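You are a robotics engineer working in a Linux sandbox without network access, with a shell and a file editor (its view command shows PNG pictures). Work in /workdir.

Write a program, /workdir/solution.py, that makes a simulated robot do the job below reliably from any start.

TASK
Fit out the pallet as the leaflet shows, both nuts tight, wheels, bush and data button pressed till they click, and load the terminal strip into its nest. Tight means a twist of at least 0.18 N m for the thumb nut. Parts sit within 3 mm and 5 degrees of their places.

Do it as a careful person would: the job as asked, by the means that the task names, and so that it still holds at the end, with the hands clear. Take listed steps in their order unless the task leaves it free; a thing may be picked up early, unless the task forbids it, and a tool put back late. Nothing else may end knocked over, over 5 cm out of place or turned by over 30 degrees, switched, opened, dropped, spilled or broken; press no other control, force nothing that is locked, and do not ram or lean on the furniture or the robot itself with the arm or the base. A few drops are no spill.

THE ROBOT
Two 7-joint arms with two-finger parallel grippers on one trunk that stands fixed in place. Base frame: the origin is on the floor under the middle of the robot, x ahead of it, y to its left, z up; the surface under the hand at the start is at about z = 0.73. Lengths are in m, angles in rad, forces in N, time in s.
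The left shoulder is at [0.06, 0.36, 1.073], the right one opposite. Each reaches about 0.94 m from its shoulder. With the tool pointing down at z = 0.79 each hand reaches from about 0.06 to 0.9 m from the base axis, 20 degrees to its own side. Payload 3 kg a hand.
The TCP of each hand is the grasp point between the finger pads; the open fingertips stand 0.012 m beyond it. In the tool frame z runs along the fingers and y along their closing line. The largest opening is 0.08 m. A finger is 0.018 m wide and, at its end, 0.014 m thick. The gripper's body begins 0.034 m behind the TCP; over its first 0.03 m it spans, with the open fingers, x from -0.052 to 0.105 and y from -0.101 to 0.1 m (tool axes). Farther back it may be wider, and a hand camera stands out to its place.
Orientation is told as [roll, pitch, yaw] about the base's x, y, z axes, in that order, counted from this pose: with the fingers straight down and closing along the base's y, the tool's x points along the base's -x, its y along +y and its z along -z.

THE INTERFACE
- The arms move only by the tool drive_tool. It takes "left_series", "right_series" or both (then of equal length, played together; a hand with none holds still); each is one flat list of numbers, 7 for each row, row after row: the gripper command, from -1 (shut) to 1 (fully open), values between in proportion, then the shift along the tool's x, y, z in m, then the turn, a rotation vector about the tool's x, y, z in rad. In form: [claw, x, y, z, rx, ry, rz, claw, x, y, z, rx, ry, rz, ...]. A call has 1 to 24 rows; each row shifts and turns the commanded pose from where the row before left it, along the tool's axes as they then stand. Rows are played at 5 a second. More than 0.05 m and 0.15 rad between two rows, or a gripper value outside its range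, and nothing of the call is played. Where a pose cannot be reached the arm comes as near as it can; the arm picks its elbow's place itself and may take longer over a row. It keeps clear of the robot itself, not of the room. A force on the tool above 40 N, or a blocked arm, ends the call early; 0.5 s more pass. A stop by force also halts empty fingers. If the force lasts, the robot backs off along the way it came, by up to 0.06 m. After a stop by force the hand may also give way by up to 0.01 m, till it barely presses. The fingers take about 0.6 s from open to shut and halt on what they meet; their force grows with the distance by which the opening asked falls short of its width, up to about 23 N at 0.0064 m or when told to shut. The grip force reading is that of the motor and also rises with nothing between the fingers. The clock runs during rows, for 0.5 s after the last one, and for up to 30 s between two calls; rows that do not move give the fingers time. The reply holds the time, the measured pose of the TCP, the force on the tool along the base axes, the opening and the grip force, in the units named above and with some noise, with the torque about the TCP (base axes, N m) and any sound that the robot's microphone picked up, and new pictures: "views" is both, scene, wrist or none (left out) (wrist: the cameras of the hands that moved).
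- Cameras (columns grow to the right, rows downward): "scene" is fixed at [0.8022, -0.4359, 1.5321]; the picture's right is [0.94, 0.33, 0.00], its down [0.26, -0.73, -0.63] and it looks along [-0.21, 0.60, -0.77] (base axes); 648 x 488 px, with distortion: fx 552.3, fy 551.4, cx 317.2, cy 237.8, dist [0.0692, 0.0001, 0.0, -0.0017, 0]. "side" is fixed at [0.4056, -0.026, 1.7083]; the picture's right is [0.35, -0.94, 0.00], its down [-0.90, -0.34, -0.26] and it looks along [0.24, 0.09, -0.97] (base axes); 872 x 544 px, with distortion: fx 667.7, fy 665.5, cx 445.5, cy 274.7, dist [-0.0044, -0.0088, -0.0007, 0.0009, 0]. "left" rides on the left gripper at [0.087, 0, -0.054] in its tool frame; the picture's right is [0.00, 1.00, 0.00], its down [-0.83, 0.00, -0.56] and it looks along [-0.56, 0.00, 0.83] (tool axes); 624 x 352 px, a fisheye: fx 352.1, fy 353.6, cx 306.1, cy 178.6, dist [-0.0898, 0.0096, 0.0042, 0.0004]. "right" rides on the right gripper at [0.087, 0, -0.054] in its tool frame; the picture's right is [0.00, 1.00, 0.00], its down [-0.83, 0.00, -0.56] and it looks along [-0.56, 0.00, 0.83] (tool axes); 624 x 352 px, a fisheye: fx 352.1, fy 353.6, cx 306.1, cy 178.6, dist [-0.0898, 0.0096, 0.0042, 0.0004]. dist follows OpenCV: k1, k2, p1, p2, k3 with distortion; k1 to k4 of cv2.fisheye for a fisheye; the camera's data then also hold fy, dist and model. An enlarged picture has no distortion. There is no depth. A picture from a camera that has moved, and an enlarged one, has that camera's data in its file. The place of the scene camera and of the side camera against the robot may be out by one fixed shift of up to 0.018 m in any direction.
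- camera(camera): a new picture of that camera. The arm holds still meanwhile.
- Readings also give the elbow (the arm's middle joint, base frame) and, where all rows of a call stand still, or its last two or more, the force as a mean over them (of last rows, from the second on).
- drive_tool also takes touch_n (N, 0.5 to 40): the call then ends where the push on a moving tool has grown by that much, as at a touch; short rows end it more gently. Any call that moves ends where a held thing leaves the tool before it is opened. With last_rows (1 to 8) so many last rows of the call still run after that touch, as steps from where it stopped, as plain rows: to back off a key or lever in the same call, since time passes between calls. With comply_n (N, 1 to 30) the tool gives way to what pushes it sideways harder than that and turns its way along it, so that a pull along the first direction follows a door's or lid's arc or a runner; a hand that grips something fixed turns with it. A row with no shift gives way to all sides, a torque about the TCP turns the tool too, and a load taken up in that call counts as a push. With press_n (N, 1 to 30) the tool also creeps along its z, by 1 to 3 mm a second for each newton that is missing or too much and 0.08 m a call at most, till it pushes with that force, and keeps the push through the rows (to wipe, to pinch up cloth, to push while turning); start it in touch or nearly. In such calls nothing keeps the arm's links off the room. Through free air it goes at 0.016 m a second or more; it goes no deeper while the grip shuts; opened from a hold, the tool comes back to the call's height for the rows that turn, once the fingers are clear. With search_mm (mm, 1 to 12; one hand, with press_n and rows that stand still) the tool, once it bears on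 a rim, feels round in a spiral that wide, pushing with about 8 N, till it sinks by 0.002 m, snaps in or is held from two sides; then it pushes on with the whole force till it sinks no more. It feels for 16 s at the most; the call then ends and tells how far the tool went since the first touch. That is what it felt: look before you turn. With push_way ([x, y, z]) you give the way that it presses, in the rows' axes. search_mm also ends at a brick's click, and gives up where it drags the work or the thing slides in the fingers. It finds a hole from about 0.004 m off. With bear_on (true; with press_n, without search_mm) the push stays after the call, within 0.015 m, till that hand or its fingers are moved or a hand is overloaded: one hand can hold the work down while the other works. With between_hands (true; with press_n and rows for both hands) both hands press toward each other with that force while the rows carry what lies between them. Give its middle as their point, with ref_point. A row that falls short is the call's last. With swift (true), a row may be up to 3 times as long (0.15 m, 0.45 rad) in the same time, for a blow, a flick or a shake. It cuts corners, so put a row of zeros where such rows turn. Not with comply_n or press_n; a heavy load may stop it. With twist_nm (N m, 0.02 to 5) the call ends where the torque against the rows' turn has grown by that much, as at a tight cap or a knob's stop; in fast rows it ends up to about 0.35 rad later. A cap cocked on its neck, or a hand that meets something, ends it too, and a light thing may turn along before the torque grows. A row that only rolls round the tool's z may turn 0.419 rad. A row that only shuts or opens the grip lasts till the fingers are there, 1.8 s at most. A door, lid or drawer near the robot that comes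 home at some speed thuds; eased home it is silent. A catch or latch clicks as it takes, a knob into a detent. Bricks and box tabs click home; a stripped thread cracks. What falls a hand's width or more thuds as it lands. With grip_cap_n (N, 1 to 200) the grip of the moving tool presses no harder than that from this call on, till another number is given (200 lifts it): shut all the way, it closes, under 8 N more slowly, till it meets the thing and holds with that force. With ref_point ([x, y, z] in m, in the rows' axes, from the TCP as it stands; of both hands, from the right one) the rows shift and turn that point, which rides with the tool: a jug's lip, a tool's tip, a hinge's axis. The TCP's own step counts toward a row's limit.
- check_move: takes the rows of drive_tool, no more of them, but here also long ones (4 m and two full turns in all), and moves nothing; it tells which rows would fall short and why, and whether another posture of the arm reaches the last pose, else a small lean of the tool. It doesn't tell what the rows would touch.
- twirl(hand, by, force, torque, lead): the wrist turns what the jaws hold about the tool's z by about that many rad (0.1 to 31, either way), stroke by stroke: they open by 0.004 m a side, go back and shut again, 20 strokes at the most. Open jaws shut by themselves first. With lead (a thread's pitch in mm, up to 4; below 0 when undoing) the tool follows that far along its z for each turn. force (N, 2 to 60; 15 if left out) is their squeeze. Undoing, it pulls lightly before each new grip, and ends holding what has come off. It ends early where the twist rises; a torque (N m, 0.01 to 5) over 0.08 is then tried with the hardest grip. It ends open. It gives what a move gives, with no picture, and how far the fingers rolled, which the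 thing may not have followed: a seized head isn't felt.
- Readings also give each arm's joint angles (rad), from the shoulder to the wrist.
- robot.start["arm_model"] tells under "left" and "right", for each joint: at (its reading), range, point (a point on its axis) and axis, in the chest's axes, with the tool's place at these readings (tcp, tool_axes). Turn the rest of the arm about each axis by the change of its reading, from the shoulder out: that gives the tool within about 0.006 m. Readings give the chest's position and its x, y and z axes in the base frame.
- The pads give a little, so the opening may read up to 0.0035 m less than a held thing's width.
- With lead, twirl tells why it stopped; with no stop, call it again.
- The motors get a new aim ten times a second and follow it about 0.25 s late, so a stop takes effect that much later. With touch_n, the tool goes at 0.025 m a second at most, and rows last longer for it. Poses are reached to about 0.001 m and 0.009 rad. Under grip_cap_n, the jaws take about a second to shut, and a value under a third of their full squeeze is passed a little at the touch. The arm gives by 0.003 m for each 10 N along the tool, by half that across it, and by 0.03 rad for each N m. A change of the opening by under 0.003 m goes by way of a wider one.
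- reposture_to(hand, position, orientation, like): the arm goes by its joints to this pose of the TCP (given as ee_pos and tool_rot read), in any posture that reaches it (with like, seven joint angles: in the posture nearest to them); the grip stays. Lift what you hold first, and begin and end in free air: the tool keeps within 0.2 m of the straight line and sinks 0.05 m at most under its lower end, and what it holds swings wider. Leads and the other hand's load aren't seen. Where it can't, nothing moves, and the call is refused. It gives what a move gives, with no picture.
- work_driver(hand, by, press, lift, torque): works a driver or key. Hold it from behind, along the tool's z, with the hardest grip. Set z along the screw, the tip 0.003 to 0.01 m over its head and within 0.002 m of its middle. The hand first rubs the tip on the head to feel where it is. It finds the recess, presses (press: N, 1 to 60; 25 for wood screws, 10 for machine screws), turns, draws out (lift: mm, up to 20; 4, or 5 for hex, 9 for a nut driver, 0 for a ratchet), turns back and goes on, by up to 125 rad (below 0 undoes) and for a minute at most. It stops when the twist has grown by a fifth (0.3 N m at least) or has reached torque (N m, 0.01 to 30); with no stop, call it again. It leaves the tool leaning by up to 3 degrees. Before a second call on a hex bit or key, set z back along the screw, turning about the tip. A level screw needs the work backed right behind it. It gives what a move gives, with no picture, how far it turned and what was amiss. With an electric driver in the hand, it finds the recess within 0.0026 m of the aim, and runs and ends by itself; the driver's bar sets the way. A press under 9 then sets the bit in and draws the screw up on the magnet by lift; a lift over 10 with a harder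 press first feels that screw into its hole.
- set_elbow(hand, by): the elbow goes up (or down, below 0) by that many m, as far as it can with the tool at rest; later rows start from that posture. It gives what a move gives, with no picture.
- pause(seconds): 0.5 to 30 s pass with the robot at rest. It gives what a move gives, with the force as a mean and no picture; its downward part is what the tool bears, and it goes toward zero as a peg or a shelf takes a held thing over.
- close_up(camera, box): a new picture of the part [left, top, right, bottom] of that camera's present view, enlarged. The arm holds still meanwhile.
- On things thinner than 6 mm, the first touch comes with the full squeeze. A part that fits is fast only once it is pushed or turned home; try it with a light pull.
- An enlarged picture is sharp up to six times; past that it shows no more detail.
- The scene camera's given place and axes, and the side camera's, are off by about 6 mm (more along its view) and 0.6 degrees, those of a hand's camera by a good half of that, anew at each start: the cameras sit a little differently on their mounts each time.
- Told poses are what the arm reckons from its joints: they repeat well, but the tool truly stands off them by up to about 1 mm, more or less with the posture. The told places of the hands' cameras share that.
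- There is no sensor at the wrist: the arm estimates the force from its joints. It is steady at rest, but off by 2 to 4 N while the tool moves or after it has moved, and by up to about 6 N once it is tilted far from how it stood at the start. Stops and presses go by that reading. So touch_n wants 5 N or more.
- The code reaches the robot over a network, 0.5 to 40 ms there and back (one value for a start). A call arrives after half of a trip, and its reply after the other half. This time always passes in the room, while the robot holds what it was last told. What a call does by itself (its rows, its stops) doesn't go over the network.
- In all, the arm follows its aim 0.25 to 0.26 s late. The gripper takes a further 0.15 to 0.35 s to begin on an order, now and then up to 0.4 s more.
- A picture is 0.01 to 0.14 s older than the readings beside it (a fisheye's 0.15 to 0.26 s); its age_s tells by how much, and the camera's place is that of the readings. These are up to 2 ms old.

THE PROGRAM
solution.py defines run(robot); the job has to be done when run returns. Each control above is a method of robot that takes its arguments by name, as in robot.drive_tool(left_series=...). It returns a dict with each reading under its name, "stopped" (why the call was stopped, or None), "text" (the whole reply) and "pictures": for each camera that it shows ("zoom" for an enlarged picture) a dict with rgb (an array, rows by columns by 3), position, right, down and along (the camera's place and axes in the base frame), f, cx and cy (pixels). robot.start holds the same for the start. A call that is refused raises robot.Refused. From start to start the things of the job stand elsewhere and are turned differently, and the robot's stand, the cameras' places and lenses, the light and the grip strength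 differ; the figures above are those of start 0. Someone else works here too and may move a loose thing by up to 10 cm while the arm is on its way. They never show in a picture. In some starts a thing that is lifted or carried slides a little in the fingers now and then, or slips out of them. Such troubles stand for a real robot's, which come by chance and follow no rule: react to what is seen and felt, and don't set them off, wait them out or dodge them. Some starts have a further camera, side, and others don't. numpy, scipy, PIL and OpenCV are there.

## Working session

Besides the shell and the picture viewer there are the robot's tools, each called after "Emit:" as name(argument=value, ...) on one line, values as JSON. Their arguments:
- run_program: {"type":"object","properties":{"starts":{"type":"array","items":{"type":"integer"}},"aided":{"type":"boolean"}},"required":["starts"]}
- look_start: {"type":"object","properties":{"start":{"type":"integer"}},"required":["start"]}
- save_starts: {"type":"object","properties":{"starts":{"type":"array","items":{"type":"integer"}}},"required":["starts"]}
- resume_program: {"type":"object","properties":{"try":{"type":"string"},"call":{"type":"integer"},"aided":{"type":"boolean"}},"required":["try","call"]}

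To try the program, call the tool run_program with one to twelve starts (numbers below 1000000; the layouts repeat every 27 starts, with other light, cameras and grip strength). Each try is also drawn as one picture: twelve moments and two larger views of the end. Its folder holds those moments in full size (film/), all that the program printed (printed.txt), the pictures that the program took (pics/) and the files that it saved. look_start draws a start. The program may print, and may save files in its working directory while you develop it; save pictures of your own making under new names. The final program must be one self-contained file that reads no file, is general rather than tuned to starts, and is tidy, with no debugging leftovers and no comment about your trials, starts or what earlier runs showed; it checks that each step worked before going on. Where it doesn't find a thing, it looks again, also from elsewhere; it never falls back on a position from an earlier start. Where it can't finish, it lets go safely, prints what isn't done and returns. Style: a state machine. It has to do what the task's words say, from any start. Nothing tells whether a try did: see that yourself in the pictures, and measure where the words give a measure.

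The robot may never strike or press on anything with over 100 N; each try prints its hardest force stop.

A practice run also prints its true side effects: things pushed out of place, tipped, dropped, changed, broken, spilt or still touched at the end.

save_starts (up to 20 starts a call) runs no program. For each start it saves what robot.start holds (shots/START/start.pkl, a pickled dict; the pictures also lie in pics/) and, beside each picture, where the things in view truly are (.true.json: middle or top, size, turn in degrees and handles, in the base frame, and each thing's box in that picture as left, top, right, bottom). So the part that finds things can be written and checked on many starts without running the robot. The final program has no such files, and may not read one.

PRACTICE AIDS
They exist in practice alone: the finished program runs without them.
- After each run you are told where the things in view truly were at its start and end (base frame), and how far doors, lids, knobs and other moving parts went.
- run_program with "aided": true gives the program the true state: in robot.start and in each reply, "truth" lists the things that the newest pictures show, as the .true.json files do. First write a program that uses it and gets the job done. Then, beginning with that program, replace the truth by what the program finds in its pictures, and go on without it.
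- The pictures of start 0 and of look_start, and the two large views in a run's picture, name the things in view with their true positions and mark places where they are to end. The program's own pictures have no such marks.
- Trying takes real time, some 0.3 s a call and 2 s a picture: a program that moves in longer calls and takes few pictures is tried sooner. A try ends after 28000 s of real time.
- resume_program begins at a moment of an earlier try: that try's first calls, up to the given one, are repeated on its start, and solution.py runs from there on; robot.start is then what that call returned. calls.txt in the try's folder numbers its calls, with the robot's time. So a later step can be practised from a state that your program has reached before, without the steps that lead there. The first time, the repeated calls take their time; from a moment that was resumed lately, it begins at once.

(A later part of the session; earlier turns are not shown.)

```bash
cd /workdir && cat src/b_shapes.py | sed -n 1,258p; cat t29.py; cat rp.py; cat ed.py; cat mk.py
```

```text
# ---------------------------------------------------------------- models of the parts

def box_skin(low, high, spacing):
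    """Points on the faces of a box given in mm."""
    lines = [np.linspace(a, b, math.ceil((b - a) / spacing) + 1) for a, b in zip(low, high)]
    grid = np.stack(np.meshgrid(*lines), -1).reshape(-1, 3)
    return grid[((grid == low) | (grid == high)).any(1)] * MM


class Shape:
    """A part as the edges that a camera sees and the solids that hide things. Built in mm."""

    def __init__(self, spacing, roughness=0.3):
        self.spacing, self.roughness = spacing, roughness * MM
        self.edges = np.zeros((0, 4, 3))  # point, tangent and the normals of the two faces
        self.walls = []                   # upright cylinders whose outline is an edge
        self.solids = []                  # (is round, middle, half size)
        self.hollows = []                 # (corners of the rim, depth)

    def _add_edges(self, points, *directions):
        columns = [points * MM] + [np.broadcast_to(d, points.shape) for d in directions]
        self.edges = np.concatenate([self.edges, np.stack(columns, 1)])
        return self

    def ring(self, radius, z, at=(0, 0), faces=(90, 0)):
        """A level circle; its faces' normals rise by these angles from straight outward."""
        count = max(10, round(2 * math.pi * radius / min(self.spacing, 1.5)))
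        angles = np.arange(count) * 2 * math.pi / count
        out = np.c_[np.cos(angles), np.sin(angles), np.zeros(count)]
        normals = [out * math.cos(a * DEG) + UP * math.sin(a * DEG) for a in faces]
        return self._add_edges(out * radius + [*at, z], np.cross(UP, out), *normals)

    def line(self, start, end, normal_a, normal_b):
        start, end = np.array(start, float), np.array(end, float)
        count = max(3, round(np.linalg.norm(end - start) / self.spacing))
        points = start + np.outer((np.arange(count) + 0.5) / count, end - start)
        return self._add_edges(points, unit(end - start), normal_a, normal_b)

    def recess(self, middle, half, z, depth=0):
        """The rim of a rectangular hole in a level face; its depth matters where a part can lie in it."""
        (x, y), (dx, dy) = middle, half
        if depth:
            self.hollows.append((np.array(list(itertools.product((x - dx, x + dx), (y - dy, y + dy), [z]))) * MM, depth * MM))
        for side in (-1, 1):
            self.line((x + side * dx, y - dy, z), (x + side * dx, y + dy, z), UP, UP)
            self.line((x - dx, y + side * dy, z), (x + dx, y + side * dy, z), UP, UP)
        return self

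    def solid(self, is_round, middle, half):
        self.solids.append((is_round, np.array(middle) * MM, np.array(half) * MM))
        return self

    def cylinder(self, radius, bottom, top, at=(0, 0)):
        self.walls.append((np.array(at) * MM, radius * MM, bottom * MM, top * MM))
        return self.solid(True, (*at, (bottom + top) / 2), (radius, radius, (top - bottom) / 2))

    def block(self, half_x, half_y, bottom, top, foot=True):
        middle = np.array([0, 0, (bottom + top) / 2])
        half = np.array([half_x, half_y, (top - bottom) / 2])
        axes = np.eye(3)
        for along, (a, b) in enumerate(((1, 2), (0, 2), (0, 1))):
            for sa, sb in itertools.product((-1, 1), repeat=2):
                if foot or (b == 2 and sb > 0):
                    centre = middle + half * (sa * axes[a] + sb * axes[b])
                    reach = half * axes[along]
                    self.line(centre - reach, centre + reach, sa * axes[a], sb * axes[b])
        return self.solid(False, middle, half)

    def seen_edges(self, eye):
        """Points and tangents of the edges that show from eye, all in the part's frame."""
        sight, markings = unit(eye - self.edges[:, 0]), (self.edges[:, 2] == self.edges[:, 3]).all(1)
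        facing = np.maximum((sight * self.edges[:, 2]).sum(1), (sight * self.edges[:, 3]).sum(1)) - 0.25 * markings
        points, tangents = [self.edges[facing > 0, 0]], [self.edges[facing > 0, 1]]
        for at, radius, bottom, top in self.walls:
            offset = eye[:2] - at
            if np.linalg.norm(offset) > 2 * radius:
                bearing = math.atan2(offset[1], offset[0])
                spread = math.acos(radius / np.linalg.norm(offset))
                count = max(3, round((top - bottom) / (min(self.spacing, 1.5) * MM)))
                heights = bottom + (np.arange(count) + 0.5) / count * (top - bottom)
                for angle in (bearing - spread, bearing + spread):
                    foot = at + radius * np.array([math.cos(angle), math.sin(angle)])
                    points.append(np.c_[np.tile(foot, (count, 1)), heights])
                    tangents.append(np.tile(UP, (count, 1)))
        points, tangents = np.vstack(points), np.vstack(tangents)
        shown = ~self.hides(points, eye, -0.15 * MM)
        return points[shown], tangents[shown]

    def hides(self, points, eye, margin):
        """Which sight lines from the points to eye cross a solid grown by margin."""
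        ray = eye - points
        ray[np.abs(ray) < 1e-9] = 1e-9
        hidden = np.zeros(len(points), bool)
        for is_round, middle, half in self.solids:
            start, size = points - middle, half + margin
            low, high = (-size - start) / ray, (size - start) / ray
            enter = np.maximum(np.minimum(low, high).max(1), 0)
            leave = np.minimum(np.maximum(low, high).min(1), 1)
            if is_round:
                a = (ray[:, :2] ** 2).sum(1)
                b = (ray[:, :2] * start[:, :2]).sum(1)
                root = np.sqrt(np.maximum(b * b - a * ((start[:, :2] ** 2).sum(1) - size[0] ** 2), 0))
                enter, leave = np.maximum(enter, (-b - root) / a), np.minimum(leave, (root - b) / a)
            hidden |= leave > enter
        return hidden

    def hulls(self):
        """The corner points of each solid."""
        angles = np.arange(24) * 15 * DEG
        circle = np.array([(math.cos(a), math.sin(a), z) for z in (-1, 1) for a in angles])
        cube = np.array(list(itertools.product((-1, 1), repeat=3)))
        return [middle + half * (circle if is_round else cube) for is_round, middle, half in self.solids]

    @cached_property
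    def skin(self):
        """Points all round the part."""
        return np.vstack([self.edges[:, 0], *self.hulls()])

    @cached_property
    def cloud(self):
        """Points all over the part's faces."""
        points = []
        for is_round, middle, half in self.solids:
            grid = box_skin(-half / MM, half / MM, 3)
            if is_round:
                grid[:, :2] = unit(grid[:, :2]) * np.abs(grid[:, :2]).max(1, keepdims=True)
            points.append(middle + grid)
        return np.vstack(points)


# Places on the pallet in mm: x away from the robot, y to its left, z from the plate's top.
PLATE_HALF = (66, 81)
PLATE_THICKNESS = 17
DOWEL_HOLES = ((18.5, 30), (18.5, -30))
STUDS = ((0, 62), (0, -62))
POSTS = ((54, 69), (54, -69), (-54, 69), (-54, -69))
BUSH_HOLE = (-49.1, -26)
BUTTON_HOLE = (49, 0)
FLAG_SLOT = (-50, 24)
POCKET = (-7, 0)


def pallet_shape():
    shape = Shape(3).block(*PLATE_HALF, -PLATE_THICKNESS, 0, foot=False)
    shape.recess(FLAG_SLOT, (2.43, 13.5), 0).ring(6.5, 0, BUSH_HOLE).ring(5.25, 0, BUTTON_HOLE)
    for at in DOWEL_HOLES:
        shape.ring(4.27, 0, at)
    for at in POSTS:
        shape.cylinder(4, 1.5, 14, at).ring(2.8, 15.2, at).solid(True, (*at, 14.5), (3, 3, 0.6))
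    for at in STUDS:
        shape.solid(True, (*at, 15), (3, 3, 15))
    return shape


def nest_shape():
    shape = Shape(2.5).block(28, 76, -8, 8).recess(POCKET, (15.5, 44.5), 8, depth=5.4)
    for at in DOWEL_HOLES:
        shape.ring(4.6, 8, at, (90, 90)).ring(4.6, -8, at, (-90, -90))
    for at in STUDS:
        shape.ring(4.15, 8, at, (90, 90)).ring(4.15, -8, at, (-90, -90))
    return shape


def strip_shape():
    shape = Shape(2).block(15, 44, -8, 8)
    for side, index in itertools.product((-1, 1), range(12)):
        shape.ring(1.9, 8.05, (side * 9.85, (index - 5.5) * 7.22), (90, 90))
    return shape


def dowel_shape():
    shape = Shape(1).cylinder(4, -16.6, 16.6)
    for end in (-1, 1):
        shape.ring(2.8, 18 * end, faces=(90 * end, 45 * end)).solid(True, (0, 0, 17.3 * end), (2.8, 2.8, 0.7))
    return shape


def wheel_shape():
    shape = Shape(1).cylinder(13, -5, 5)
    for end in (-1, 1):
        shape.ring(12.85, 5.85 * end, faces=(90 * end, 0)).ring(4.25, 5 * end, faces=(135 * end, 135 * end))
    return shape


def nut_shape():
    shape = Shape(1, roughness=0.6).cylinder(12.7, -5, 5).cylinder(7, -10, -5)
    shape.ring(12.5, 5).ring(12.5, -5, faces=(-90, 0)).ring(3.4, 5, faces=(90, 90))
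    return shape.ring(7, -10, faces=(-90, 0)).ring(3.4, -10, faces=(-90, -90))


def bush_shape():
    shape = Shape(1).cylinder(9, -6, 5).cylinder(6, -14.3, -6)
    shape.ring(8.85, 5.85).ring(9, -6, faces=(-90, 0)).ring(4, 5, faces=(135, 135))
    return shape.ring(5.8, -14.6, faces=(-90, 0))


def button_shape():
    shape = Shape(1).cylinder(12, -5.5, 4).cylinder(5, -13.8, -5.5)
    shape.ring(10.5, 5.5, faces=(90, 45)).ring(12, 4, faces=(45, 0)).ring(12, -5.5, faces=(-90, 0))
    return shape.ring(4.8, -14.1, faces=(-90, 0)).solid(True, (0, 0, 4.7), (10.5, 10.5, 0.8))


def flag_shape():
    return Shape(1).block(2, 13, -15.8, 15.8).recess((0, 0), (0.8, 11.8), 17).solid(False, (0, 0, 0), (0.8, 11.8, 17))


# Places on the kit's board in mm, from the middle of its top.
BOARD_HALF = (130, 310)
BOARD_THICKNESS = 10
DOWEL_HOLDERS = ((-70, 135), (-5, 135))
FLAG_HOLDER = (0, -140)
WALL_ASIDE, TABLE_AHEAD = 540, 160
LEAFLET_HALF_WIDTH, LEAFLET_HEIGHT, LEAFLET_DEPTH = 210, 265, 153


def holders_shape():
    shape = Shape(10)
    for at, radius, height in (*((at, 9, 12) for at in DOWEL_HOLDERS), ((0, -205), 11, 10), ((0, -270), 10, 10)):
        shape.ring(radius, height, at).solid(True, (*at, height / 2), (radius, radius, height / 2))
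    return shape.recess(FLAG_HOLDER, (7, 18), 10).solid(False, (*FLAG_HOLDER, 5), (7, 18, 5))


def board_shape():
    return holders_shape().block(*BOARD_HALF, -BOARD_THICKNESS, 0)


def surroundings_shape():
    """Where the hands keep out, seen from the board: the kit to its right and the wall to its left."""
    shape = Shape(1).solid(False, (50, -450, 0), (200, 55, 18)).solid(False, (150, -700, 0), (300, 195, 250))
    return shape.solid(False, (0, WALL_ASIDE + 140, 0), (600, 150, 600))


def leaflet_shape():
    """The sloping card, from the middle of its foot; a fine stair stands for its body."""
    shape, half, back, steps = Shape(8), LEAFLET_HALF_WIDTH, LEAFLET_DEPTH, 50
    shape.line((0, -half, 1), (0, half, 1), UP, UP)
    for y in (-half, half):
        shape.line((0, y, 1), (back, y, LEAFLET_HEIGHT), UP, UP)
    for step in range(steps):
        front, top = (step + 1) / steps * back, (step + 1) / steps * LEAFLET_HEIGHT
        shape.solid(False, ((front + back) / 2, 0, top / 2), ((back - front) / 2, half, top / 2))
    return shape


def hand_shape(opening):
    """A hand in its tool frame, with the fingers that far apart."""
    shape, gap = Shape(1), opening / MM / 2
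    for side in (-1, 1):
        for near, far, thickness, half_width in FINGER_SECTIONS:
            shape.solid(False, (0, side * (gap + thickness / 2), (near + far) / 2),
                        (half_width, thickness / 2, (far - near) / 2))
    return shape


# A finger along the tool's z: from, to, thickness and half width in mm.
FINGER_SECTIONS = ((4, 12.5, 14, 9), (-12, 4, 17, 9.5), (-22, -12, 22, 10.5), (-34, -22, 27, 11))
"""t29.py RUN START p...: identify again on those close-ups, with overlays"""
from rp import *
run,s=sys.argv[1],int(sys.argv[2]); R=records(run,s); ims=[]
for p in map(int,sys.argv[3:]):
    name,snap,args,res=[r for r in R if r[0]=='identify' and r[1]['pics']==p][0]
    kind=KIND[args[0][1]]; spot=args[1][1]; arms,b=world(snap); v=view_at(run,s,p,arms,b.fixed_things())
    known=[q for q in b.loose if q.score>.8]; t=time.time(); w,sc=identify(kind,spot,v,b.ground(known),True)
    print(p,'old',P(res[1][0][1]),f'{res[1][1][1]:.2f} new',P(w),f'{sc:.2f} {time.time()-t:.0f}s',[t['centre'] for t in snap['truth'] if kind.name.split()[-1] in t['name']])
    im=cv2.resize(dev.overlay(v,[(kind.shape,w)]),(420,420)); cv2.putText(im,str(p),(5,20),0,.6,(255,255,0),2); ims.append(im)
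dev.sheet(ims,'v/m.png',4)
"""replay helpers: records(run,start) -> list of (name, snap, args, result); world(snap) -> arms, bench; view_at(...)"""
import dev,glob,json,time,sys,pickle; exec(dev.load('z'))
np.set_printoptions(precision=1,suppress=True,linewidth=200)
KIND={k.name:k for k in LEAFLET_ORDER}
def P(p): return f"{p[:3,3]*1e3} tilt {angle_between(p[:3,2],UP)/DEG:.0f} yaw {yaw_of(p)/DEG:.0f}"
def records(run,start):
    f=open(f'/workdir/runs/{run}_start{start}/rec.pkl','rb'); out=[]
    while True:
        try: out.append(pickle.load(f))
        except EOFError: return out
class _R:
    start=pickle.load(open('/workdir/shots/0/start.pkl','rb'))
def world(snap):
    rd=dict(_R.start,clicks=0); arms=[Arm(_R,h,rd) for h in HANDS]; rd.update(snap['readings'])
    for a in arms: a.correction=snap['corr'][a.hand]; a.mount=snap['mount'][a.hand]; a.aim=a.pose
    b=Bench(); b.board,b.pallet,b.leaflet=snap['board'],snap['pallet'],snap['leaflet']
    b.loose=[Part(KIND[n],p,s) for n,p,s in snap['loose']]
    for s,(f,d,h) in zip(b.seats,snap['seats']): s.filled,s.done,s.height=f,d,h
    return arms,b
def picture(run,start,p):
    fs=[f for f in sorted(glob.glob(f'/workdir/runs/{run}_start{start}/pics/*.png'),key=lambda f:int(f.split('/')[-1].split('_')[0])) if '/000_' not in f]
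    pic=json.load(open(fs[p-1][:-3]+'json')); pic['rgb']=cv2.imread(fs[p-1])[:,:,::-1].copy(); return pic
def view_at(run,start,p,arms,screens=()):
    pic=picture(run,start,p); a=min(arms,key=lambda a:np.linalg.norm((a.pose@a.mount)[:3,3]-pic['position']))
    return a.view_of(pic,screens)
def desc(m):
    ln=lambda p:angle_between(p[:3,2],-UP)/DEG
    return f"{m.arm.hand[0].upper()}->{'seat' if m.seat else P(m.target)} c{m.cost:.1f} w{m.grip.width:.0f} lean {ln(m.pick):.0f}/{ln(m.target@m.grip.tool):.0f}"
def sub(f,a,b,n=1):
    f='/workdir/'+f; s=open(f).read(); assert a in s,(f,a); open(f,'w').write(s.replace(a,b) if n==0 else s.replace(a,b,n))
def cut(f,a,b,new):
    """replace from the start of a up to the start of b (None: the end)"""
    f='/workdir/'+f; s=open(f).read(); i=s.index(a); j=len(s) if b is None else s.index(b,i+1); open(f,'w').write(s[:i]+new+s[j:])
"""builds solution.py: mk.py [final]"""
import dev,sys
src=dev.load('z')
if 'final' not in sys.argv: src+=open('/workdir/tail.py').read()
if 'drop' in sys.argv: src+=open('/workdir/drop.py').read()
compile(src,'solution.py','exec'); open('/workdir/solution.py','w').write(src)
```

```bash
cd /workdir && cat src/c_vision.py; cat tail.py; cat drop.py
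```

```text
# ---------------------------------------------------------------- pictures and model fitting

class View:
    """A picture with its camera, and the things known to stand in front of others in it."""

    def __init__(self, picture, correction=None):
        self.rgb = picture["rgb"]
        axes = np.column_stack([picture[key] for key in ("right", "down", "along")])
        self.told = pose(picture["position"], Rotation.from_matrix(axes).as_matrix())
        self.pose = self.told if correction is None else self.told @ correction
        self.focal = np.array([picture["f"], picture.get("fy", picture["f"])])
        self.centre = np.array([picture["cx"], picture["cy"]])
        self.size = np.array(self.rgb.shape[1::-1])
        self.lens = picture["dist"] if picture.get("model") == "fisheye" else None
        self.screens = []

    @property
    @lru_cache(maxsize=3)
    def log(self):
        return np.log(cv2.GaussianBlur(self.rgb.astype(np.float32), (0, 0), 0.7) + 12)

    @property
    def eye(self):
        return self.pose[:3, 3]

    def project(self, points):
        return pixels_of(apply(inverse(self.pose), np.atleast_2d(points)), self.focal, self.centre, self.lens)

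    def ray(self, pixel):
        flat = (np.asarray(pixel) - self.centre) / self.focal
        if self.lens is not None:
            flat = cv2.fisheye.undistortPoints(flat.reshape(1, 1, 2), np.eye(3), np.array(self.lens))[0, 0]
        return unit(self.pose[:3, :3] @ np.append(flat, 1))

    def on_level(self, pixel, height):
        ray = self.ray(pixel)
        return self.eye + ray * (height - self.eye[2]) / ray[2]

    def pixel_size(self, point):
        return np.linalg.norm(point - self.eye) / self.focal[0]

    def shows(self, points):
        """Which points are inside the picture and not behind a known thing."""
        pixels = self.project(points)
        shown = (pixels > 3).all(1) & (pixels < self.size - 4).all(1)
        for shape, where in self.screens:
            back = inverse(where)
            shown &= ~shape.hides(apply(back, points), apply(back, self.eye), 0.4 * MM)
        return shown

    def edge_samples(self, shape, where):
        """The part's edges in view: their points in space, their pixels and their normals there."""
        points, tangents = shape.seen_edges(apply(inverse(where), self.eye))
        points, tangents = apply(where, points), tangents @ where[:3, :3].T
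        shown = self.shows(points)
        points, tangents = points[shown], tangents[shown]
        pixels = self.project(points)
        along = unit(self.project(points + 0.1 * MM * tangents) - pixels)
        return points, pixels, np.c_[-along[:, 1], along[:, 0]]

    def slopes_across(self, pixels, normals, reach, blur):
        """Colour change per pixel along each normal, at the returned offsets."""
        step = max(0.5, blur / 2)
        count = math.ceil((reach + 2 * blur + 1) / step)
        offsets = np.arange(-count, count + 1) * step
        line = pixels[:, None] + normals[:, None] * offsets[:, None]
        along = np.c_[normals[:, 1], -normals[:, 0]][:, None]
        profile = sum(cv2.remap(self.log, (line + side * along).astype(np.float32), None, cv2.INTER_LINEAR,
                                borderMode=cv2.BORDER_REPLICATE) for side in (-3, -1.5, 0, 1.5, 3)) / 5
        slope = gaussian_filter1d(profile, blur / step, axis=1, order=1) / step
        return offsets, np.linalg.norm(slope, axis=2)

    def nearest_edges(self, pixels, normals, reach):
        """For each pixel the offset of the best edge within reach, and that edge's clearness."""
        blur = max(0.8, reach / 8)
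        offsets, slope = self.slopes_across(pixels, normals, reach, blur)
        inner = slope[:, 1:-1]
        peak = (inner >= slope[:, 2:]) & (inner >= slope[:, :-2]) & (np.abs(offsets[1:-1]) <= reach)
        best = np.argmax(peak * inner * np.exp(-(offsets[1:-1] / reach) ** 2), 1)
        rows = np.arange(len(pixels))
        before, top, after = (slope[rows, best + k] for k in range(3))
        fine = np.clip((before - after) / np.minimum(2 * (before - 2 * top + after), -1e-9), -0.5, 0.5)
        contrast = top * math.hypot(blur, 1.1)
        clearness = peak[rows, best] * np.clip((contrast - 0.025) / 0.045, 0, 1)
        return offsets[best + 1] + fine * (offsets[1] - offsets[0]), clearness

    @lru_cache(maxsize=2)
    def edge_map(self, blur):
        """For eight directions of an edge's normal, how clear such an edge is at each pixel."""
        smooth = cv2.GaussianBlur(self.log, (0, 0), blur)
        across, down = (cv2.Sobel(smooth, cv2.CV_32F, *order, ksize=1) / 2 for order in ((1, 0), (0, 1)))
        slopes = (np.linalg.norm(across * math.cos(a) + down * math.sin(a), axis=2) for a in np.arange(8) * math.pi / 8)
        return np.array([np.float16(slope / (slope + 0.06 / math.hypot(blur, 1.1))) for slope in slopes])

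    def best_shift(self, shape, where, reach):
        """The pose, moved across the line of sight by up to reach, where its edges show best."""
        _, pixels, normals = self.edge_samples(shape, where)
        size = self.pixel_size(where[:3, 3])
        step = max(1, round(0.5 * MM / size))
        steps = np.arange(-int(reach / size / step), int(reach / size / step) + 1) * step
        shifts = np.stack(np.meshgrid(steps, steps), -1).reshape(-1, 2)
        spots = np.clip(pixels[::2].round().astype(int) + shifts[:, None], 0, self.size - 1)
        directions = (np.arctan2(normals[::2, 1], normals[::2, 0]) * 8 / math.pi).round().astype(int) % 8
        best = shifts[self.edge_map(step)[directions, spots[..., 1], spots[..., 0]].sum(1, np.float32).argmax()]
        origin = self.project(where[:3, 3])[0]
        return shifted(where, (self.ray(origin + best) - self.ray(origin)) * np.linalg.norm(where[:3, 3] - self.eye))


def pixels_of(local, focal, centre, lens):
    """Pixels of points given in a camera's frame; lens holds a fisheye's coefficients."""
    if lens is None:
        return local[:, :2] / np.maximum(local[:, 2:], 1e-3) * focal + centre
    radius = np.linalg.norm(local[:, :2], axis=1) + 1e-12
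    angle = np.arctan2(radius, local[:, 2])
    bent = angle * (1 + sum(k * angle ** (2 * i + 2) for i, k in enumerate(lens)))
    return local[:, :2] * (bent / radius)[:, None] * focal + centre


def edge_equations(view, shape, where, reach):
    """Linearised edge errors in m: their points, their gradients in space, their values, weights."""
    points, pixels, normals = view.edge_samples(shape, where)
    if len(points) == 0:
        return points, points, np.zeros(0), np.zeros(0)
    size = view.pixel_size(where[:3, 3])
    offsets, clearness = view.nearest_edges(pixels, normals, max(reach / size, 2))
    gradient = np.stack([((view.project(points + 1e-5 * axis) - pixels) * normals).sum(1) / 1e-5
                         for axis in np.eye(3)], 1)
    return points, gradient * size, offsets * size, clearness


def robust_solve(rows, errors, weights, scale, prior_rows, prior_errors):
    """Least squares that discounts errors beyond scale; the prior's rows are in standard deviations."""
    step = np.zeros(rows.shape[1])
    for widen in (3, 2, 1, 1):
        weight = weights / (1 + ((errors - rows @ step) / (scale * widen)) ** 2) / (3 * scale) ** 2
        normal = (rows.T * weight) @ rows + prior_rows.T @ prior_rows
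        step = np.linalg.solve(normal, (rows.T * weight) @ errors + prior_rows.T @ prior_errors)
    return step


def nudged(where, step):
    return pose(where[:3, 3] + step[:3], turn(step[3:]) @ where[:3, :3])


def difference(a, b):
    """Shift and turn, along the base axes, from pose b to pose a."""
    return np.r_[a[:3, 3] - b[:3, 3], turn_vector(a[:3, :3] @ b[:3, :3].T)]


def fit(shape, start, views, slack, reaches=(2, 1.2, 0.7, 0.4), axes=None, prior=None):
    """Refines a pose by the part's edges. slack is how far (mm, degrees) it may differ from the prior
    along and about the axes. Returns the pose and the share of its edges that were found."""
    prior = start if prior is None else prior
    axes = np.eye(3) if axes is None else axes
    prior_rows = np.kron(np.eye(2), axes.T) / (np.array(slack) * np.repeat([MM, DEG], 3))[:, None]
    where = start
    for reach in np.array(reaches) * MM:
        points, gradient, errors, weights = (
            np.concatenate(part) for part in zip(*(edge_equations(v, shape, where, reach) for v in views)))
        if weights.sum() < 8:
            return where, 0.0
        rows = np.c_[gradient, np.cross(points - where[:3, 3], gradient)]
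        pull = prior_rows @ difference(prior, where)
        where = nudged(where, robust_solve(rows, errors, weights, reach / 4, prior_rows, pull))
    return where, agreement(shape, where, views)


def fit_level(shape, start, view, slack, reaches):
    """Refines the pose of a thing that stands level at a known height; slack is in mm and degrees."""
    where, score = fit(shape, start, [view], (slack[0], slack[0], 0.1, 0.05, 0.05, slack[1]), reaches)
    return level_at(where, start[2, 3]), score


def agreement(shape, where, views):
    """The share of the part's edges that the pictures show where they should be."""
    found, total = 0.0, 0
    for view in views:
        tolerance = max(shape.roughness, 0.9 * view.pixel_size(where[:3, 3]))
        _, _, errors, clearness = edge_equations(view, shape, where, 1.5 * tolerance)
        found += (clearness * (np.abs(errors) < tolerance)).sum()
        total += len(errors)
    return found / max(total, 20)


def calibrate(views, shape, start):
    """How a hand's camera truly sits, from pictures of one still part: (correction, part's pose)."""
    correction, where = np.eye(4), start
    spread = np.r_[[5 * MM] * 3, [0.6 * DEG] * 3, [30 * MM] * 2, 0.4 * MM, [0.1 * DEG] * 2, 10 * DEG]
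    for reach in np.array([8, 5, 3, 2, 1.2, 0.8, 0.6, 0.6]) * MM:
        blocks = []
        for view in views:
            view.pose = view.told @ correction
            points, gradient, errors, weights = edge_equations(view, shape, where, reach)
            local, slope = apply(inverse(view.pose), points), gradient @ view.pose[:3, :3]
            blocks.append(np.c_[-slope, -np.cross(local, slope), gradient,
                                np.cross(points - where[:3, 3], gradient), errors, weights])
        table = np.vstack(blocks)
        pull = np.r_[difference(np.eye(4), correction), difference(start, where)] / spread
        step = robust_solve(table[:, :12], table[:, 12], table[:, 13], reach / 3, np.diag(1 / spread), pull)
        correction = correction @ pose(step[:3], turn(step[3:6]))
        where = nudged(where, step[6:])
    for view in views:
        view.pose = view.told @ correction
    return correction, where


# ---- development logging (not part of the final program)
import time as _time, pickle as _pickle, traceback as _tb
np.set_printoptions(precision=1, suppress=True, linewidth=220)
_log = open('log.txt', 'w'); _rec = open('rec.pkl', 'wb')
_S = dict(calls=0, t=0.0, pics=0, job=None, truth=[], ey=0, el={h: [0,0,0] for h in HANDS})
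def L(*a): print(*a, file=_log, flush=True)
def P(p): return f"{p[:3,3]*1e3} tilt {angle_between(p[:3,2],UP)/DEG:.1f} yaw {yaw_of(p)/DEG:.1f}"
class _Robot:
    def __init__(s, r): s.r = r; s.start = r.start; s.Refused = r.Refused
    def __getattr__(s, name):
        def call(**kw):
            _S['calls'] += 1
            rep = getattr(s.r, name)(**kw)
            _S['t'] = rep.get('time_s', _S['t'])
            if rep.get('pictures'): _S['pics'] += 1
            if rep.get('truth'): _S['truth'] = rep['truth']
            if 'left_elbow' in rep: _S['ey'] = max(_S['ey'], rep['left_elbow'][1])
            if name == 'reposture_to': L(f"    [{_S['calls']}] ELBOW {kw['hand']} {np.array(_S['el'][kw['hand']])*100} -> {np.array(rep[kw['hand']+'_elbow'])*100} dq {np.abs(np.array(rep[kw['hand']+'_joint angles'])-kw['like']).max():.3f} dp {(np.array(rep[kw['hand']+'_ee_pos'])-kw['position'])*1e3} t {_S['t']:.1f} {rep['stopped'] or ''}")
            if 'left_elbow' in rep: _S['el'] = {h: rep[h+'_elbow'] for h in HANDS}
            if name == 'drive_tool':
                h = 'left' if 'left_series' in kw else 'right'
                extra = [x for x in rep['text'].split('\n') if not re.match(r'(time_s|left_|right_|chest|truth|left joints|right joints|stops so far)', x.strip())]
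                opts = {k: v for k, v in kw.items() if 'series' not in k and k not in ('push_way', 'grip_cap_n')}
                if opts or extra or abs(np.array(rep[h+'_wrist_force'])).max() > 7:
                    L(f"    [{_S['calls']}] {h[0]} {opts} {np.array(rep[h+'_ee_pos'])*1e3} F{np.array(rep[h+'_wrist_force'])} Tz {rep[h+'_ft_torque'][2]} op {rep[h+'_opening']*1e3:.1f}", ' | '.join(x[:110] for x in extra))
                elif kw[h+'_series'][1:6] == [0]*5 and len(kw[h+'_series']) == 7 and kw[h+'_series'][6]: _S.setdefault('rip', []).append((rep[h+'_opening']*1e3, rep[h+'_ft_torque'][2], rep[h+'_finger_force']))
            return rep
        return call
def _wrap_state(name):
    f = getattr(Job, name)
    def g(self):
        L(f"[{_S['calls']} p{_S['pics']}] {_S['t']:.0f}s cpu {_time.process_time():.0f} {name.upper()}")
        try: r = f(self)
        except Mishap as e: L('  MISHAP', e); raise
        except Exception: L('  MISHAP BREAKDOWN', _tb.format_exc()); raise
        m = self.move
        if name == 'choose' and r is State.APPROACH:
            ln = lambda p: angle_between(p[:3, 2], -UP) / DEG
            L(f"  {m.part.kind.name} {P(m.part.pose)} {m.arm.hand} -> {m.seat.at if m.seat else 'spot '+P(m.target)} cost {m.cost:.1f} w {m.grip.width:.1f} play {m.play} lean {ln(m.pick):.0f}/{ln(m.target@m.grip.tool):.0f}")
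        if name == 'choose' and r is State.DRAG: L(f"  DRAG {m.part.kind.name} {P(m.part.pose)} {m.arm.hand} from {P(m.start)} by {m.shift*1e3} cost {m.cost:.1f}")
        if name in ('survey', 'search'):
            for p in self.bench.loose: L('  ', p.kind.name, P(p.pose), f'{p.score:.2f}')
        if name in ('find_kit', 'survey', 'calibrate', 'pull_pallet'):
            b = self.bench; L('  board', P(b.board), 'pallet', P(b.pallet), 'leaflet', P(b.leaflet))
        if name == 'calibrate':
            for a in self.arms: L('  corr', a.correction[:3, 3] * 1e3, turn_vector(a.correction[:3, :3]) / DEG)
        if name == 'carry' and r is State.INSERT: L('  target', P(m.target), 'tool z goal %.1f' % ((m.target @ inverse(self.held))[2, 3] * 1e3))
        return r
    setattr(Job, name, g)
for _s in State:
    if _s is not State.END: _wrap_state(_s.name.lower())
_move = Arm.move
def _logged_move(arm, *goals, **k):
    ys, _ = arm.chain.elbow_along(arm.joints, goals); q0 = arm.joints
    _pickle.dump((arm.hand, q0, arm.aim, goals), _mov)
    try: _move(arm, *goals, **k)
    finally:
        y = arm.readings[arm.hand + '_elbow'][1]; _pickle.dump((arm.joints, arm.pose), _mov); _mov.flush()
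        if abs(y - ys[-1]) > .012: L(f"    [{_S['calls']}] PRED {arm.hand} from {ys[0]*1e3:.0f} pred {ys[-1]*1e3:.0f} got {y*1e3:.0f} q {q0} -> {arm.joints}")
Arm.move = _logged_move; _mov = open('mov.pkl', 'wb')
def _plain(x):
    b = _S['job'].bench
    if isinstance(x, Arm): return ('arm', x.hand)
    if isinstance(x, Kind): return ('kind', x.name)
    if isinstance(x, Part): return ('part', x.kind.name, x.pose, x.score, b.loose.index(x) if x in b.loose else -1)
    if isinstance(x, Seat): return ('seat', b.seats.index(x))
    if isinstance(x, Bench): return ('bench',)
    if isinstance(x, (View, Terrain)): return (type(x).__name__,)
    if isinstance(x, Shape): return ('shape', next((k.name for k in LEAFLET_ORDER if k.shape is x), '?'))
    if isinstance(x, (list, tuple)): return ('list', [_plain(y) for y in x])
    return ('value', x)
def _snapshot():
    j = _S['job']; b = j.bench
    return dict(board=b.board, pallet=b.pallet, leaflet=b.leaflet, loose=[(p.kind.name, p.pose, p.score) for p in b.loose],
                seats=[(s.filled, s.done, s.height) for s in b.seats], corr={a.hand: a.correction for a in j.arms}, mount={a.hand: a.mount for a in j.arms},
                readings={k: v for k, v in j.readings.items() if k.startswith(HANDS)}, call=_S['calls'], pics=_S['pics'], truth=_S['truth'])
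def _wrap(name, show):
    f = globals()[name]
    def g(*a, **k):
        snap, args = _snapshot(), [_plain(x) for x in a]
        try: r = f(*a, **k)
        except Mishap: _pickle.dump((name, snap, args, None), _rec); _rec.flush(); raise
        _pickle.dump((name, snap, args, _plain(r)), _rec); _rec.flush()
        L(f"  p{_S['pics']} {name}:", show(r, *a, **k)); return r
    globals()[name] = g
def _d(a, b): d = difference(a, b); return f"{d[:3]*1e3} {d[3:]/DEG}"
_wrap('look_again', lambda r, arm, b, part: f"{r.score:.2f} {_d(matched(r.kind, r.pose, part.pose), part.pose)}")
_wrap('identify', lambda r, kind, spot, *a, **k: f"{kind.name} {r[1]:.2f} {P(r[0])} from {spot[:2,3]*1e3}")
_wrap('measure_seated', lambda r, view, b, seat, *a: f"{seat.kind.name} {r.score:.2f} {_d(matched(r.kind, r.pose, seat.on(b.pallet)), seat.on(b.pallet))}")
_wrap('measure_pallet', lambda r, arm, b, *a: f"{P(b.pallet)} {agreement(PALLET, b.pallet, [r]):.2f}")
_wrap('stray_spots', lambda r, *a: ' '.join(str(p[:2,3]*1e3) for p in r))
_wrap('fingers_slip', lambda r, arm: f"{r} " + ' '.join('%.1f/%.2f' % x[:2] for x in _S['rip']) + ' gf %.1f' % _S.pop('rip')[-1][2])
def _held(r, arm, kind, held):
    return ('None' if r is None else _d(r, held)) + f' op {arm.opening*1e3:.1f} gf {arm.readings[arm.hand+"_finger_force"]}'
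_wrap('measure_held', _held)
def run(robot):
    job = _S['job'] = Job(_Robot(robot))
    try: job.run()
    except Exception: L(_tb.format_exc()); raise
    print(f"t {_S['t']:.0f} calls {_S['calls']} mishaps {len(job.mishaps)} cpu {_time.process_time():.0f} MB {__import__('resource').getrusage(0).ru_maxrss >> 10} elbow y {_S['ey']:.2f}")


# ---- practice only: lets parts go on the way, to exercise the recovery
_rng = np.random.default_rng(); _carry = Job.carry; _grasp = Job.grasp; _recover = Job.recover; _D = dict(fresh=False, n=0, row=0, done=-1, kinds=[])
_P = {'dowel': .2, 'nest': .6, 'thumb nut': .12, 'wheel': .25, 'data button': .25, 'bush': .25, 'flag': .25, 'terminal strip': .4}
def _g(self):
    r = _grasp(self); _D['fresh'] = True; return r
def _c(self):
    fresh, _D['fresh'] = _D['fresh'], False
    m = self.move; arm, kind = m.arm, m.part.kind
    if fresh and kind.name not in _D['kinds'] and _rng.random() < _P[kind.name]:
        _D['kinds'].append(kind.name); _D['row'] = -1
        for o in self.arms:
            if o is not arm: self.park(o)
        way = route(arm, raised(m.target, (kind.travel + 12) * MM) @ inverse(self.held), self.bench.terrain(), apply(self.held, kind.shape.skin))
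        k = min(len(way), 1 + int(_rng.random() * (len(way) + 1))) if _rng.random() < .4 else max(1, len(way) - int(_rng.choice([0, 1, 1, 2, 2, 3])))
        arm.follow(way[:k], self.bench.wall); at = arm.pose @ self.held
        arm.set_opening(arm.opening + .009)
        try: arm.play(arm.still(2) + ([] if k == len(way) or _rng.random() < .5 else arm.rows_to(way[k], .02)) + arm.still(3))
        except Mishap: pass
        self.held = None
        L(f"[{_S['calls']} p{_S['pics']}] 0s DROP\n  MISHAP DROPPED {kind.name} {k}/{len(way)} at {P(at)}")
        raise Mishap('dropped on purpose')
    return _carry(self)
def _r(self):
    done = sum(s.done for s in self.bench.seats)
    _D['row'] = _D['row'] + 1 if done == _D['done'] else min(_D['row'], 0) + 1; _D['done'] = done
    if _D['row'] > 4: return State.GIVE_UP
    return _recover(self)
Job.carry, Job.grasp, Job.recover = _c, _g, _r
```

```bash
cd /workdir && cat sh.py; python sh.py 035 321 344 372 | cut -c1-200; echo; grep -n -B6 -A2 "out of reach" runs/035_start320/log.txt | cut -c1-260 | head -40; echo; grep -n -B8 -A2 "out of reach" runs/035_start322/log.txt | cut -c1-260 | head -40
```

```text
"""sh.py RUN START FROMCALL TOCALL: part of a log"""
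import sys,re
T=open(f'/workdir/runs/{sys.argv[1]}_start{sys.argv[2]}/log.txt').read()
for blk in re.split(r'\n(?=\[\d+ p)',T):
    m=re.match(r'\[(\d+) p',blk)
    if m and int(sys.argv[3])<=int(m[1])<=int(sys.argv[4]):
        blk=re.sub(r'stopped in row (\d+) \(\w+ hand\): the (force on the tool changed|torque grew).*',r'STOP\1',blk)
        blk=re.sub(r' cpu \d+| tilt 0.[01]|\'|touch_n|twist_nm','',blk); blk=re.sub(r' +',' ',blk).replace('[ ','[').replace(' ]',']')
        if 'INSPECT' in blk.split('\n')[0] and len(sys.argv)<6: blk=blk.split('\n')[0]
        print('\n'.join(l[:190] for l in blk.split('\n')))
[345 p81] 541s CARRY
 p82 measure_held: [0.5 -0.4 -0.2] [0.2 0.8 -0.] op 24.7 gf 28.1
 p83 measure_pallet: [740.9 109.3 757.1] yaw -0.0 0.89
 target [794.9 40.3 765.8] yaw -104.8 tool z goal 775.7
[348 p83] 544s INSERT
 [350] l {: 6} [794.5 40.5 787.6] F[-0.7 1.1 4.3] Tz 0.19 op 24.7 STOP4
 [351] l {press_n: 9, search_mm: 3} [793.2 41.1 776.] F[-0.9 0. 4.3] Tz 0.08 op 24.7 the left tool went since the first touch: [-0.0013, 0.0005, -0.0114] | stopped in row 2 (left hand): it s
 [352] l {: 12} [793.4 41. 776.] F[-5.1 1.6 12.8] Tz 0.09 op 24.7 
 [353] l {: 20} [794.3 40.8 775.] F[-13.3 6.2 24.6] Tz 0.13 op 24.7 
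 [355] l {} [794. 40.9 771.9] F[-2.1 -0.3 2.4] Tz 0.09 op 30.6 stopped in row 2 (left hand): the force on the tool passed its limit at 40 N (the readings are from after the 
 MISHAP the left arm was stopped in row 2 (left hand): the force on the tool passed its limit at 40 N (the readings are from after the stop); the commanded pose is now the measured one
[355 p83] 554s RECOVER
[357 p83] 557s INSPECT
[359 p84] 559s SURVEY
 p87 identify: terminal strip 0.87 [628.5 117. 748.2] yaw 27.7 from [629. 114.8]
 p88 identify: wheel 0.93 [562.9 226.2 742.3] tilt 31.3 yaw -91.0 from [559.6 225.3]
 p89 identify: wheel 0.95 [563.1 400.4 743.2] tilt 33.6 yaw -89.6 from [559.6 399.3]
 p91 identify: data button 0.69 [774.5 -160.4 754.2] yaw 0.0 from [785. -171.8]
 p92 identify: bush 0.83 [774.2 -43.3 754.] yaw 0.0 from [783. -48.8]
 [373] ELBOW left [1. 40.1 139.3] -> [0.8 38.5 139.5] dq 0.015 dp [-0.1 -0.3 0.5] t 577.7 
 [374] ELBOW left [0.8 38.5 139.5] -> [0.7 36.8 139.5] dq 0.019 dp [-0.1 -0. 0.3] t 578.6 
 [375] ELBOW left [0.7 36.8 139.5] -> [0.6 34.9 139.5] dq 0.007 dp [-0. 0.1 0.4] t 579.5 
 p94 identify: data button 0.75 [773.4 -163.1 754.] yaw 0.0 from [782.4 -165.6]
 wheel [563.1 400.4 743.2] tilt 33.6 yaw -89.6 0.95
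 wheel [562.9 226.2 742.3] tilt 31.3 yaw -91.0 0.93
 terminal strip [628.5 117. 748.2] yaw 27.7 0.87
 bush [774.2 -43.3 754.] yaw 0.0 0.83
 flag [702.6 -30.2 757.] tilt 0.6 yaw 0.5 0.80
 data button [773.4 -163.1 754.] yaw 0.0 0.75
 board [700.4 108.4 740.] yaw 0.0 pallet [740.7 109.6 757.1] yaw 0.0 leaflet [846. 102.3 730.] yaw 0.2

682-[889 p231] 1438s cpu 254 SURVEY
683-  p234 identify: terminal strip 0.98 [ 713.  -157.9  747.7] tilt 0.0 yaw -180.0 from [ 713.4 -165.7]
684-   terminal strip [ 713.  -157.9  747.7] tilt 0.0 yaw -180.0 0.98
685-   flag [ 799.1 -128.4  757. ] tilt 0.1 yaw 0.3 0.93
686-  board [799.9  10.  740. ] tilt 0.0 yaw -0.1 pallet [761.3  10.9 757.1] tilt 0.0 yaw -0.2 leaflet [938.8   8.8 730. ] tilt 0.0 yaw 0.0
687-[902 p236] 1457s cpu 256 SEARCH
688:    [949] l {} [796.9  55.2 985.9] F[ 1.5 -0.1  0.2] Tz -0.01 op 79.8 left hand out of reach, approached as far as the arm can: row 7 (row 7: the arm is stretched; short by 0.008 m
689:  MISHAP the left arm was out of reach
690-[949 p247] 1538s cpu 260 RECOVER
691-[949 p247] 1538s cpu 260 INSPECT
--
699-   flag [ 799.2 -128.3  757. ] tilt 0.2 yaw 0.3 0.94
700-  board [799.7  10.1 740. ] tilt 0.0 yaw -0.1 pallet [761.2  10.9 757.1] tilt 0.0 yaw -0.2 leaflet [938.3   9.  730. ] tilt 0.0 yaw 0.1
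701-[964 p253] 1557s cpu 262 SEARCH
702-    [1003] ELBOW right [  9.  -37.4 139.8] -> [  9.  -36.9 139.8] dq 0.053 dp [ 0.   0.1 -0. ] t 1630.0 
703-    [1004] ELBOW right [  9.  -36.9 139.8] -> [  8.8 -35.9 139.8] dq 0.007 dp [ 0.  -0.4 -0.1] t 1630.9 
704-    [1005] ELBOW right [  8.8 -35.9 139.8] -> [  8.8 -35.4 139.8] dq 0.054 dp [ 0.   0.2 -0. ] t 1631.8 
705:    [1014] l {} [796.6  55.6 985.7] F[-0.6 -0.5  0.6] Tz 0.05 op 79.8 left hand out of reach, approached as far as the arm can: row 7 (row 7: the arm is stretched; short by 0.007 m
706:  MISHAP the left arm was out of reach
707-[1014 p264] 1645s cpu 266 GIVE_UP
708-[1014 p264] 1645s cpu 266 FINISH

731-[1005 p301] 1506s cpu 275 APPROACH
732-  p302 identify: flag 0.70 [665.8 153.2 741.9] tilt 90.0 yaw 89.5 from [665.6 151.9]
733-  p302 look_again: 0.70 [ 0.3  1.3 -0.1] [ 0.  -0.   0.1]
734-[1008 p302] 1512s cpu 278 GRASP
735-    [1010] l {'touch_n': 9} [665.5 137.8 755.5] F[-2.2  0.3  1.3] Tz 0.0 op 36.2 
736-[1012 p302] 1520s cpu 278 CARRY
737-  p303 measure_held: [-6.5  0.   8.1] [ -0.3 -35.9   0.4] op 24.8 gf 23.2
738-[1015 p303] 1523s cpu 278 SET_DOWN
739:    [1016] l {} [663.8 -76.5 773.6] F[-1.2  0.9  0. ] Tz -0.11 op 24.8 left hand out of reach, approached as far as the arm can: row 3 (row 3: the arm is stretched; short by 0.003 m
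740-    [1016] PRED left from 187 pred 123 got 149 q [ 0.5  1.1  0.2  1.1 -0.4  1.1 -0.7] -> [ 0.7  1.4  0.1  0.4 -0.4  1.6 -0.8]
741:  MISHAP the left arm was out of reach
742-[1016 p303] 1525s cpu 278 RECOVER
743-[1016 p303] 1525s cpu 278 CARRY
744:    [1017] l {} [662.1 -75.7 779.1] F[-1.2  1.5  1.2] Tz -0.1 op 24.8 left hand out of reach, approached as far as the arm can: row 2 (row 2: the arm is stretched; short by 0.006 m
745-    [1017] PRED left from 149 pred 134 got 146 q [ 0.7  1.4  0.1  0.4 -0.4  1.6 -0.8] -> [ 0.7  1.4 -0.   0.6 -0.3  1.5 -0.8]
746:  MISHAP the left arm was out of reach
747-[1017 p303] 1526s cpu 278 RECOVER
748-[1017 p303] 1526s cpu 279 CARRY
749:    [1018] l {} [660.5 -74.4 778.8] F[-0.6 -0.2  1.9] Tz -0.03 op 24.8 left hand out of reach, approached as far as the arm can: row 1 (row 1: the arm is stretched; short by 0.006 m
750-    [1018] PRED left from 146 pred 184 got 144 q [ 0.7  1.4 -0.   0.6 -0.3  1.5 -0.8] -> [ 0.8  1.4 -0.1  0.6 -0.2  1.5 -0.8]
751:  MISHAP the left arm was out of reach
752-[1018 p303] 1527s cpu 279 RECOVER
753-[1018 p303] 1527s cpu 279 CARRY
```

```bash
cd /workdir && grep -n "^ *\[35[0-5]\]" runs/035_start321/log.txt | cut -c1-420; grep -h "search_mm" runs/03[245]_start*/log.txt | sed 's/.*first touch: \[[^]]*\]//' | sort | uniq -c | sort -rn | cut -c1-300; python sh.py 035 322 606 640 | cut -c1-250 | head -40
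```

```text
245:    [350] l {'touch_n': 6} [794.5  40.5 787.6] F[-0.7  1.1  4.3] Tz 0.19 op 24.7 stopped in row 4 (left hand): the force on the tool changed by as much as was asked; the commanded pose now li
246:    [351] l {'press_n': 9, 'search_mm': 3} [793.2  41.1 776. ] F[-0.9  0.   4.3] Tz 0.08 op 24.7 the left tool went since the first touch: [-0.0013, 0.0005, -0.0114] | stopped in row 2 (left hand): it sank and bears again, or is held from two sides; the commanded pose is now th
247:    [352] l {'touch_n': 12} [793.4  41.  776. ] F[-5.1  1.6 12.8] Tz 0.09 op 24.7 
248:    [353] l {'touch_n': 20} [794.3  40.8 775. ] F[-13.3   6.2  24.6] Tz 0.13 op 24.7 
249:    [355] l {} [794.   40.9 771.9] F[-2.1 -0.3  2.4] Tz 0.09 op 30.6 stopped in row 2 (left hand): the force on the tool passed its limit at 40 N (the readings are from after the 
     48  | heard: snap | stopped in row 2 (left hand): it sank and bears again, or is held from two sides; the commanded pose is now th
     36  | stopped in row 2 (left hand): it sank and bears again, or is held from two sides; the commanded pose is now th
     16  | heard: snap | stopped in row 2 (right hand): it sank and bears again, or is held from two sides; the commanded pose is now t
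     14  | stopped in row 2 (right hand): it sank and bears again, or is held from two sides; the commanded pose is now t
      3 
[606 p179] 954s CARRY
 p180 measure_held: [-0.4 0.2 0.1] [-0.1 -0.9 -0.] op 24.7 gf 23.4
 p181 measure_pallet: [767.8 108.1 757.] yaw -1.3 0.94
 target [820.2 37.9 765.7] yaw 88.8 tool z goal 776.5
[609 p181] 956s INSERT
 [611] l {: 6} [818.5 38.3 776.6] F[-1. 0.7 0.1] Tz 0.06 op 24.7 STOP7
 [612] l {: 12} [818.7 38.2 776.5] F[-6.5 3.3 9.4] Tz 0.05 op 24.7 
 [613] l {: 20} [818.8 38.1 776.4] F[-8.9 6.2 19.1] Tz -0.04 op 24.7 
[615 p181] 966s PRESS
 [617] l {: 12} [823.9 38.4 786.8] F[-1.9 3.6 9.7] Tz -0.07 op 9.4 
 [618] l {: 22} [824.1 38.3 786.7] F[-8.3 6.3 22.] Tz -0.14 op 9.4 
 MISHAP the wheel does not click
[619 p181] 972s RECOVER
[619 p181] 972s INSPECT
[624 p182] 979s SURVEY
 p186 identify: terminal strip 0.71 [642.8 -230. 737.6] yaw 71.8 from [639.4 -227.1]
 p187 identify: data button 0.82 [593.7 -107.9 743.8] yaw 0.0 from [592.5 -106.8]
 p188 identify: bush 0.81 [682.9 -125.2 754.1] yaw 0.0 from [686.5 -133.8]
 p190 identify: terminal strip 0.99 [646.8 -227.1 738.2] yaw 72.1 from [644. -226.5]
 terminal strip [646.8 -227.1 738.2] yaw 72.1 0.99
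 flag [748.2 -32.2 757.] tilt 0.6 yaw 0.0 0.82
 data button [593.7 -107.9 743.8] yaw 0.0 0.82
 bush [682.9 -125.2 754.1] yaw 0.0 0.81
 board [748.3 108.2 740.] yaw 0.0 pallet [767.5 107.5 757.] yaw -1.3 leaflet [892.4 110.7 730.] yaw 0.3
[640 p190] 1002s CHOOSE
[640 p190] 1002s PRESS
 [646] l {: 12} [823.7 36.8 786.7] F[-5. 2.8 9.6] Tz -0.08 op 10.3 
 [647] l {: 22} [823.7 36.8 786.6] F[-7.1 4.1 21.3] Tz -0.1 op 10.3 
```

```bash
cd /workdir && for f in runs/02[4-9]_start*/log.txt runs/03*_start*/log.txt; do n=$(grep -c " PRESS$" $f); c=$(grep -c "heard: snap" $f); [ "$n" != 0 ] && echo "$f presses $n snaps $c"; done; grep -h "heard" runs/03*_start*/log.txt | sed 's/.*heard: //; s/ | .*//' | sort | uniq -c; grep -n "heard\|^  wheel .* -> \|DROPPED\|PRESS" runs/035_start322/log.txt | cut -c1-170
```

```text
runs/031_start19/log.txt presses 1 snaps 6
runs/034_start302/log.txt presses 1 snaps 6
runs/034_start303/log.txt presses 1 snaps 6
runs/034_start304/log.txt presses 1 snaps 5
runs/034_start307/log.txt presses 1 snaps 6
runs/034_start314/log.txt presses 1 snaps 6
runs/035_start321/log.txt presses 2 snaps 4
runs/035_start322/log.txt presses 2 snaps 5
runs/035_start331/log.txt presses 1 snaps 6
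    198 snap
      2 thud
40:  wheel [686.6 183.5 745.9] tilt 0.0 yaw 0.0 left -> spot [643.4  52.8 745.9] tilt 0.0 yaw -90.0 cost 6.2 w 26.0 play 5 lean 0/0
100:  MISHAP DROPPED nest 1/8 at [829.2 313.4 772.7] tilt 0.2 yaw -0.3
200:  wheel [641.8 271.4 746. ] tilt 0.0 yaw 0.0 left -> (-54, -69) cost 0.7 w 26.0 play 5 lean 0/0
211:    [333] l {'press_n': 9, 'search_mm': 3} [711.9  40.3 774.1] F[-0.3 -0.6  0.6] Tz -0.01 op 25.2 the left tool went since the first touch: [-0.0007, 0.0004, -0.0104]
216:  wheel [592.7 140.  735.6] tilt 0.0 yaw 0.0 left -> (-54, 69) cost 0.5 w 26.0 play 5 lean 0/0
226:    [347] l {'touch_n': 6} [714.6 178.3 774.1] F[-0.9  0.3 -1.9] Tz 0.02 op 24.7 heard: snap | stopped in row 7 (left hand): the force on the tool changed by as much 
231:  wheel [643.2  51.3 745.9] tilt 0.0 yaw 0.0 left -> (54, 69) cost 1.4 w 26.0 play 5 lean 0/0
242:    [362] l {'press_n': 9, 'search_mm': 3} [823.  175.8 774.4] F[ 0.9 -0.5  2.3] Tz 0.05 op 24.7 the left tool went since the first touch: [-0.0011, 0.0001, -0.0105] 
247:  wheel [732.8 283.2 745.7] tilt 0.0 yaw 0.0 left -> (54, -69) cost 3.0 w 26.0 play 5 lean 20/20
253:  MISHAP DROPPED wheel 7/9 at [807.8  72.8 807.6] tilt 0.2 yaw -108.4
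434:  wheel [870.9 127.5 745.7] tilt 0.0 yaw 0.0 left -> (54, -69) cost 7.6 w 26.0 play 5 lean 20/20
447:[615 p181] 966s cpu 174 PRESS
466:[640 p190] 1002s cpu 183 PRESS
480:    [661] l {'touch_n': 6} [816.3 106.9 774. ] F[ 1.4  0.5 -1.6] Tz 0.02 op 22.7 heard: snap | stopped in row 6 (left hand): the force on the tool changed by as much 
495:    [676] l {'touch_n': 6} [717.8  83.7 776.3] F[-0.6  0.6  0.9] Tz 0.01 op 16.9 heard: snap | stopped in row 6 (left hand): the force on the tool changed by as much 
506:  MISHAP DROPPED flag 5/7 at [724.5  99.9 799.4] tilt 0.1 yaw 179.0
828:  MISHAP DROPPED terminal strip 6/6 at [764.  110.6 793.5] tilt 0.2 yaw 179.1
```

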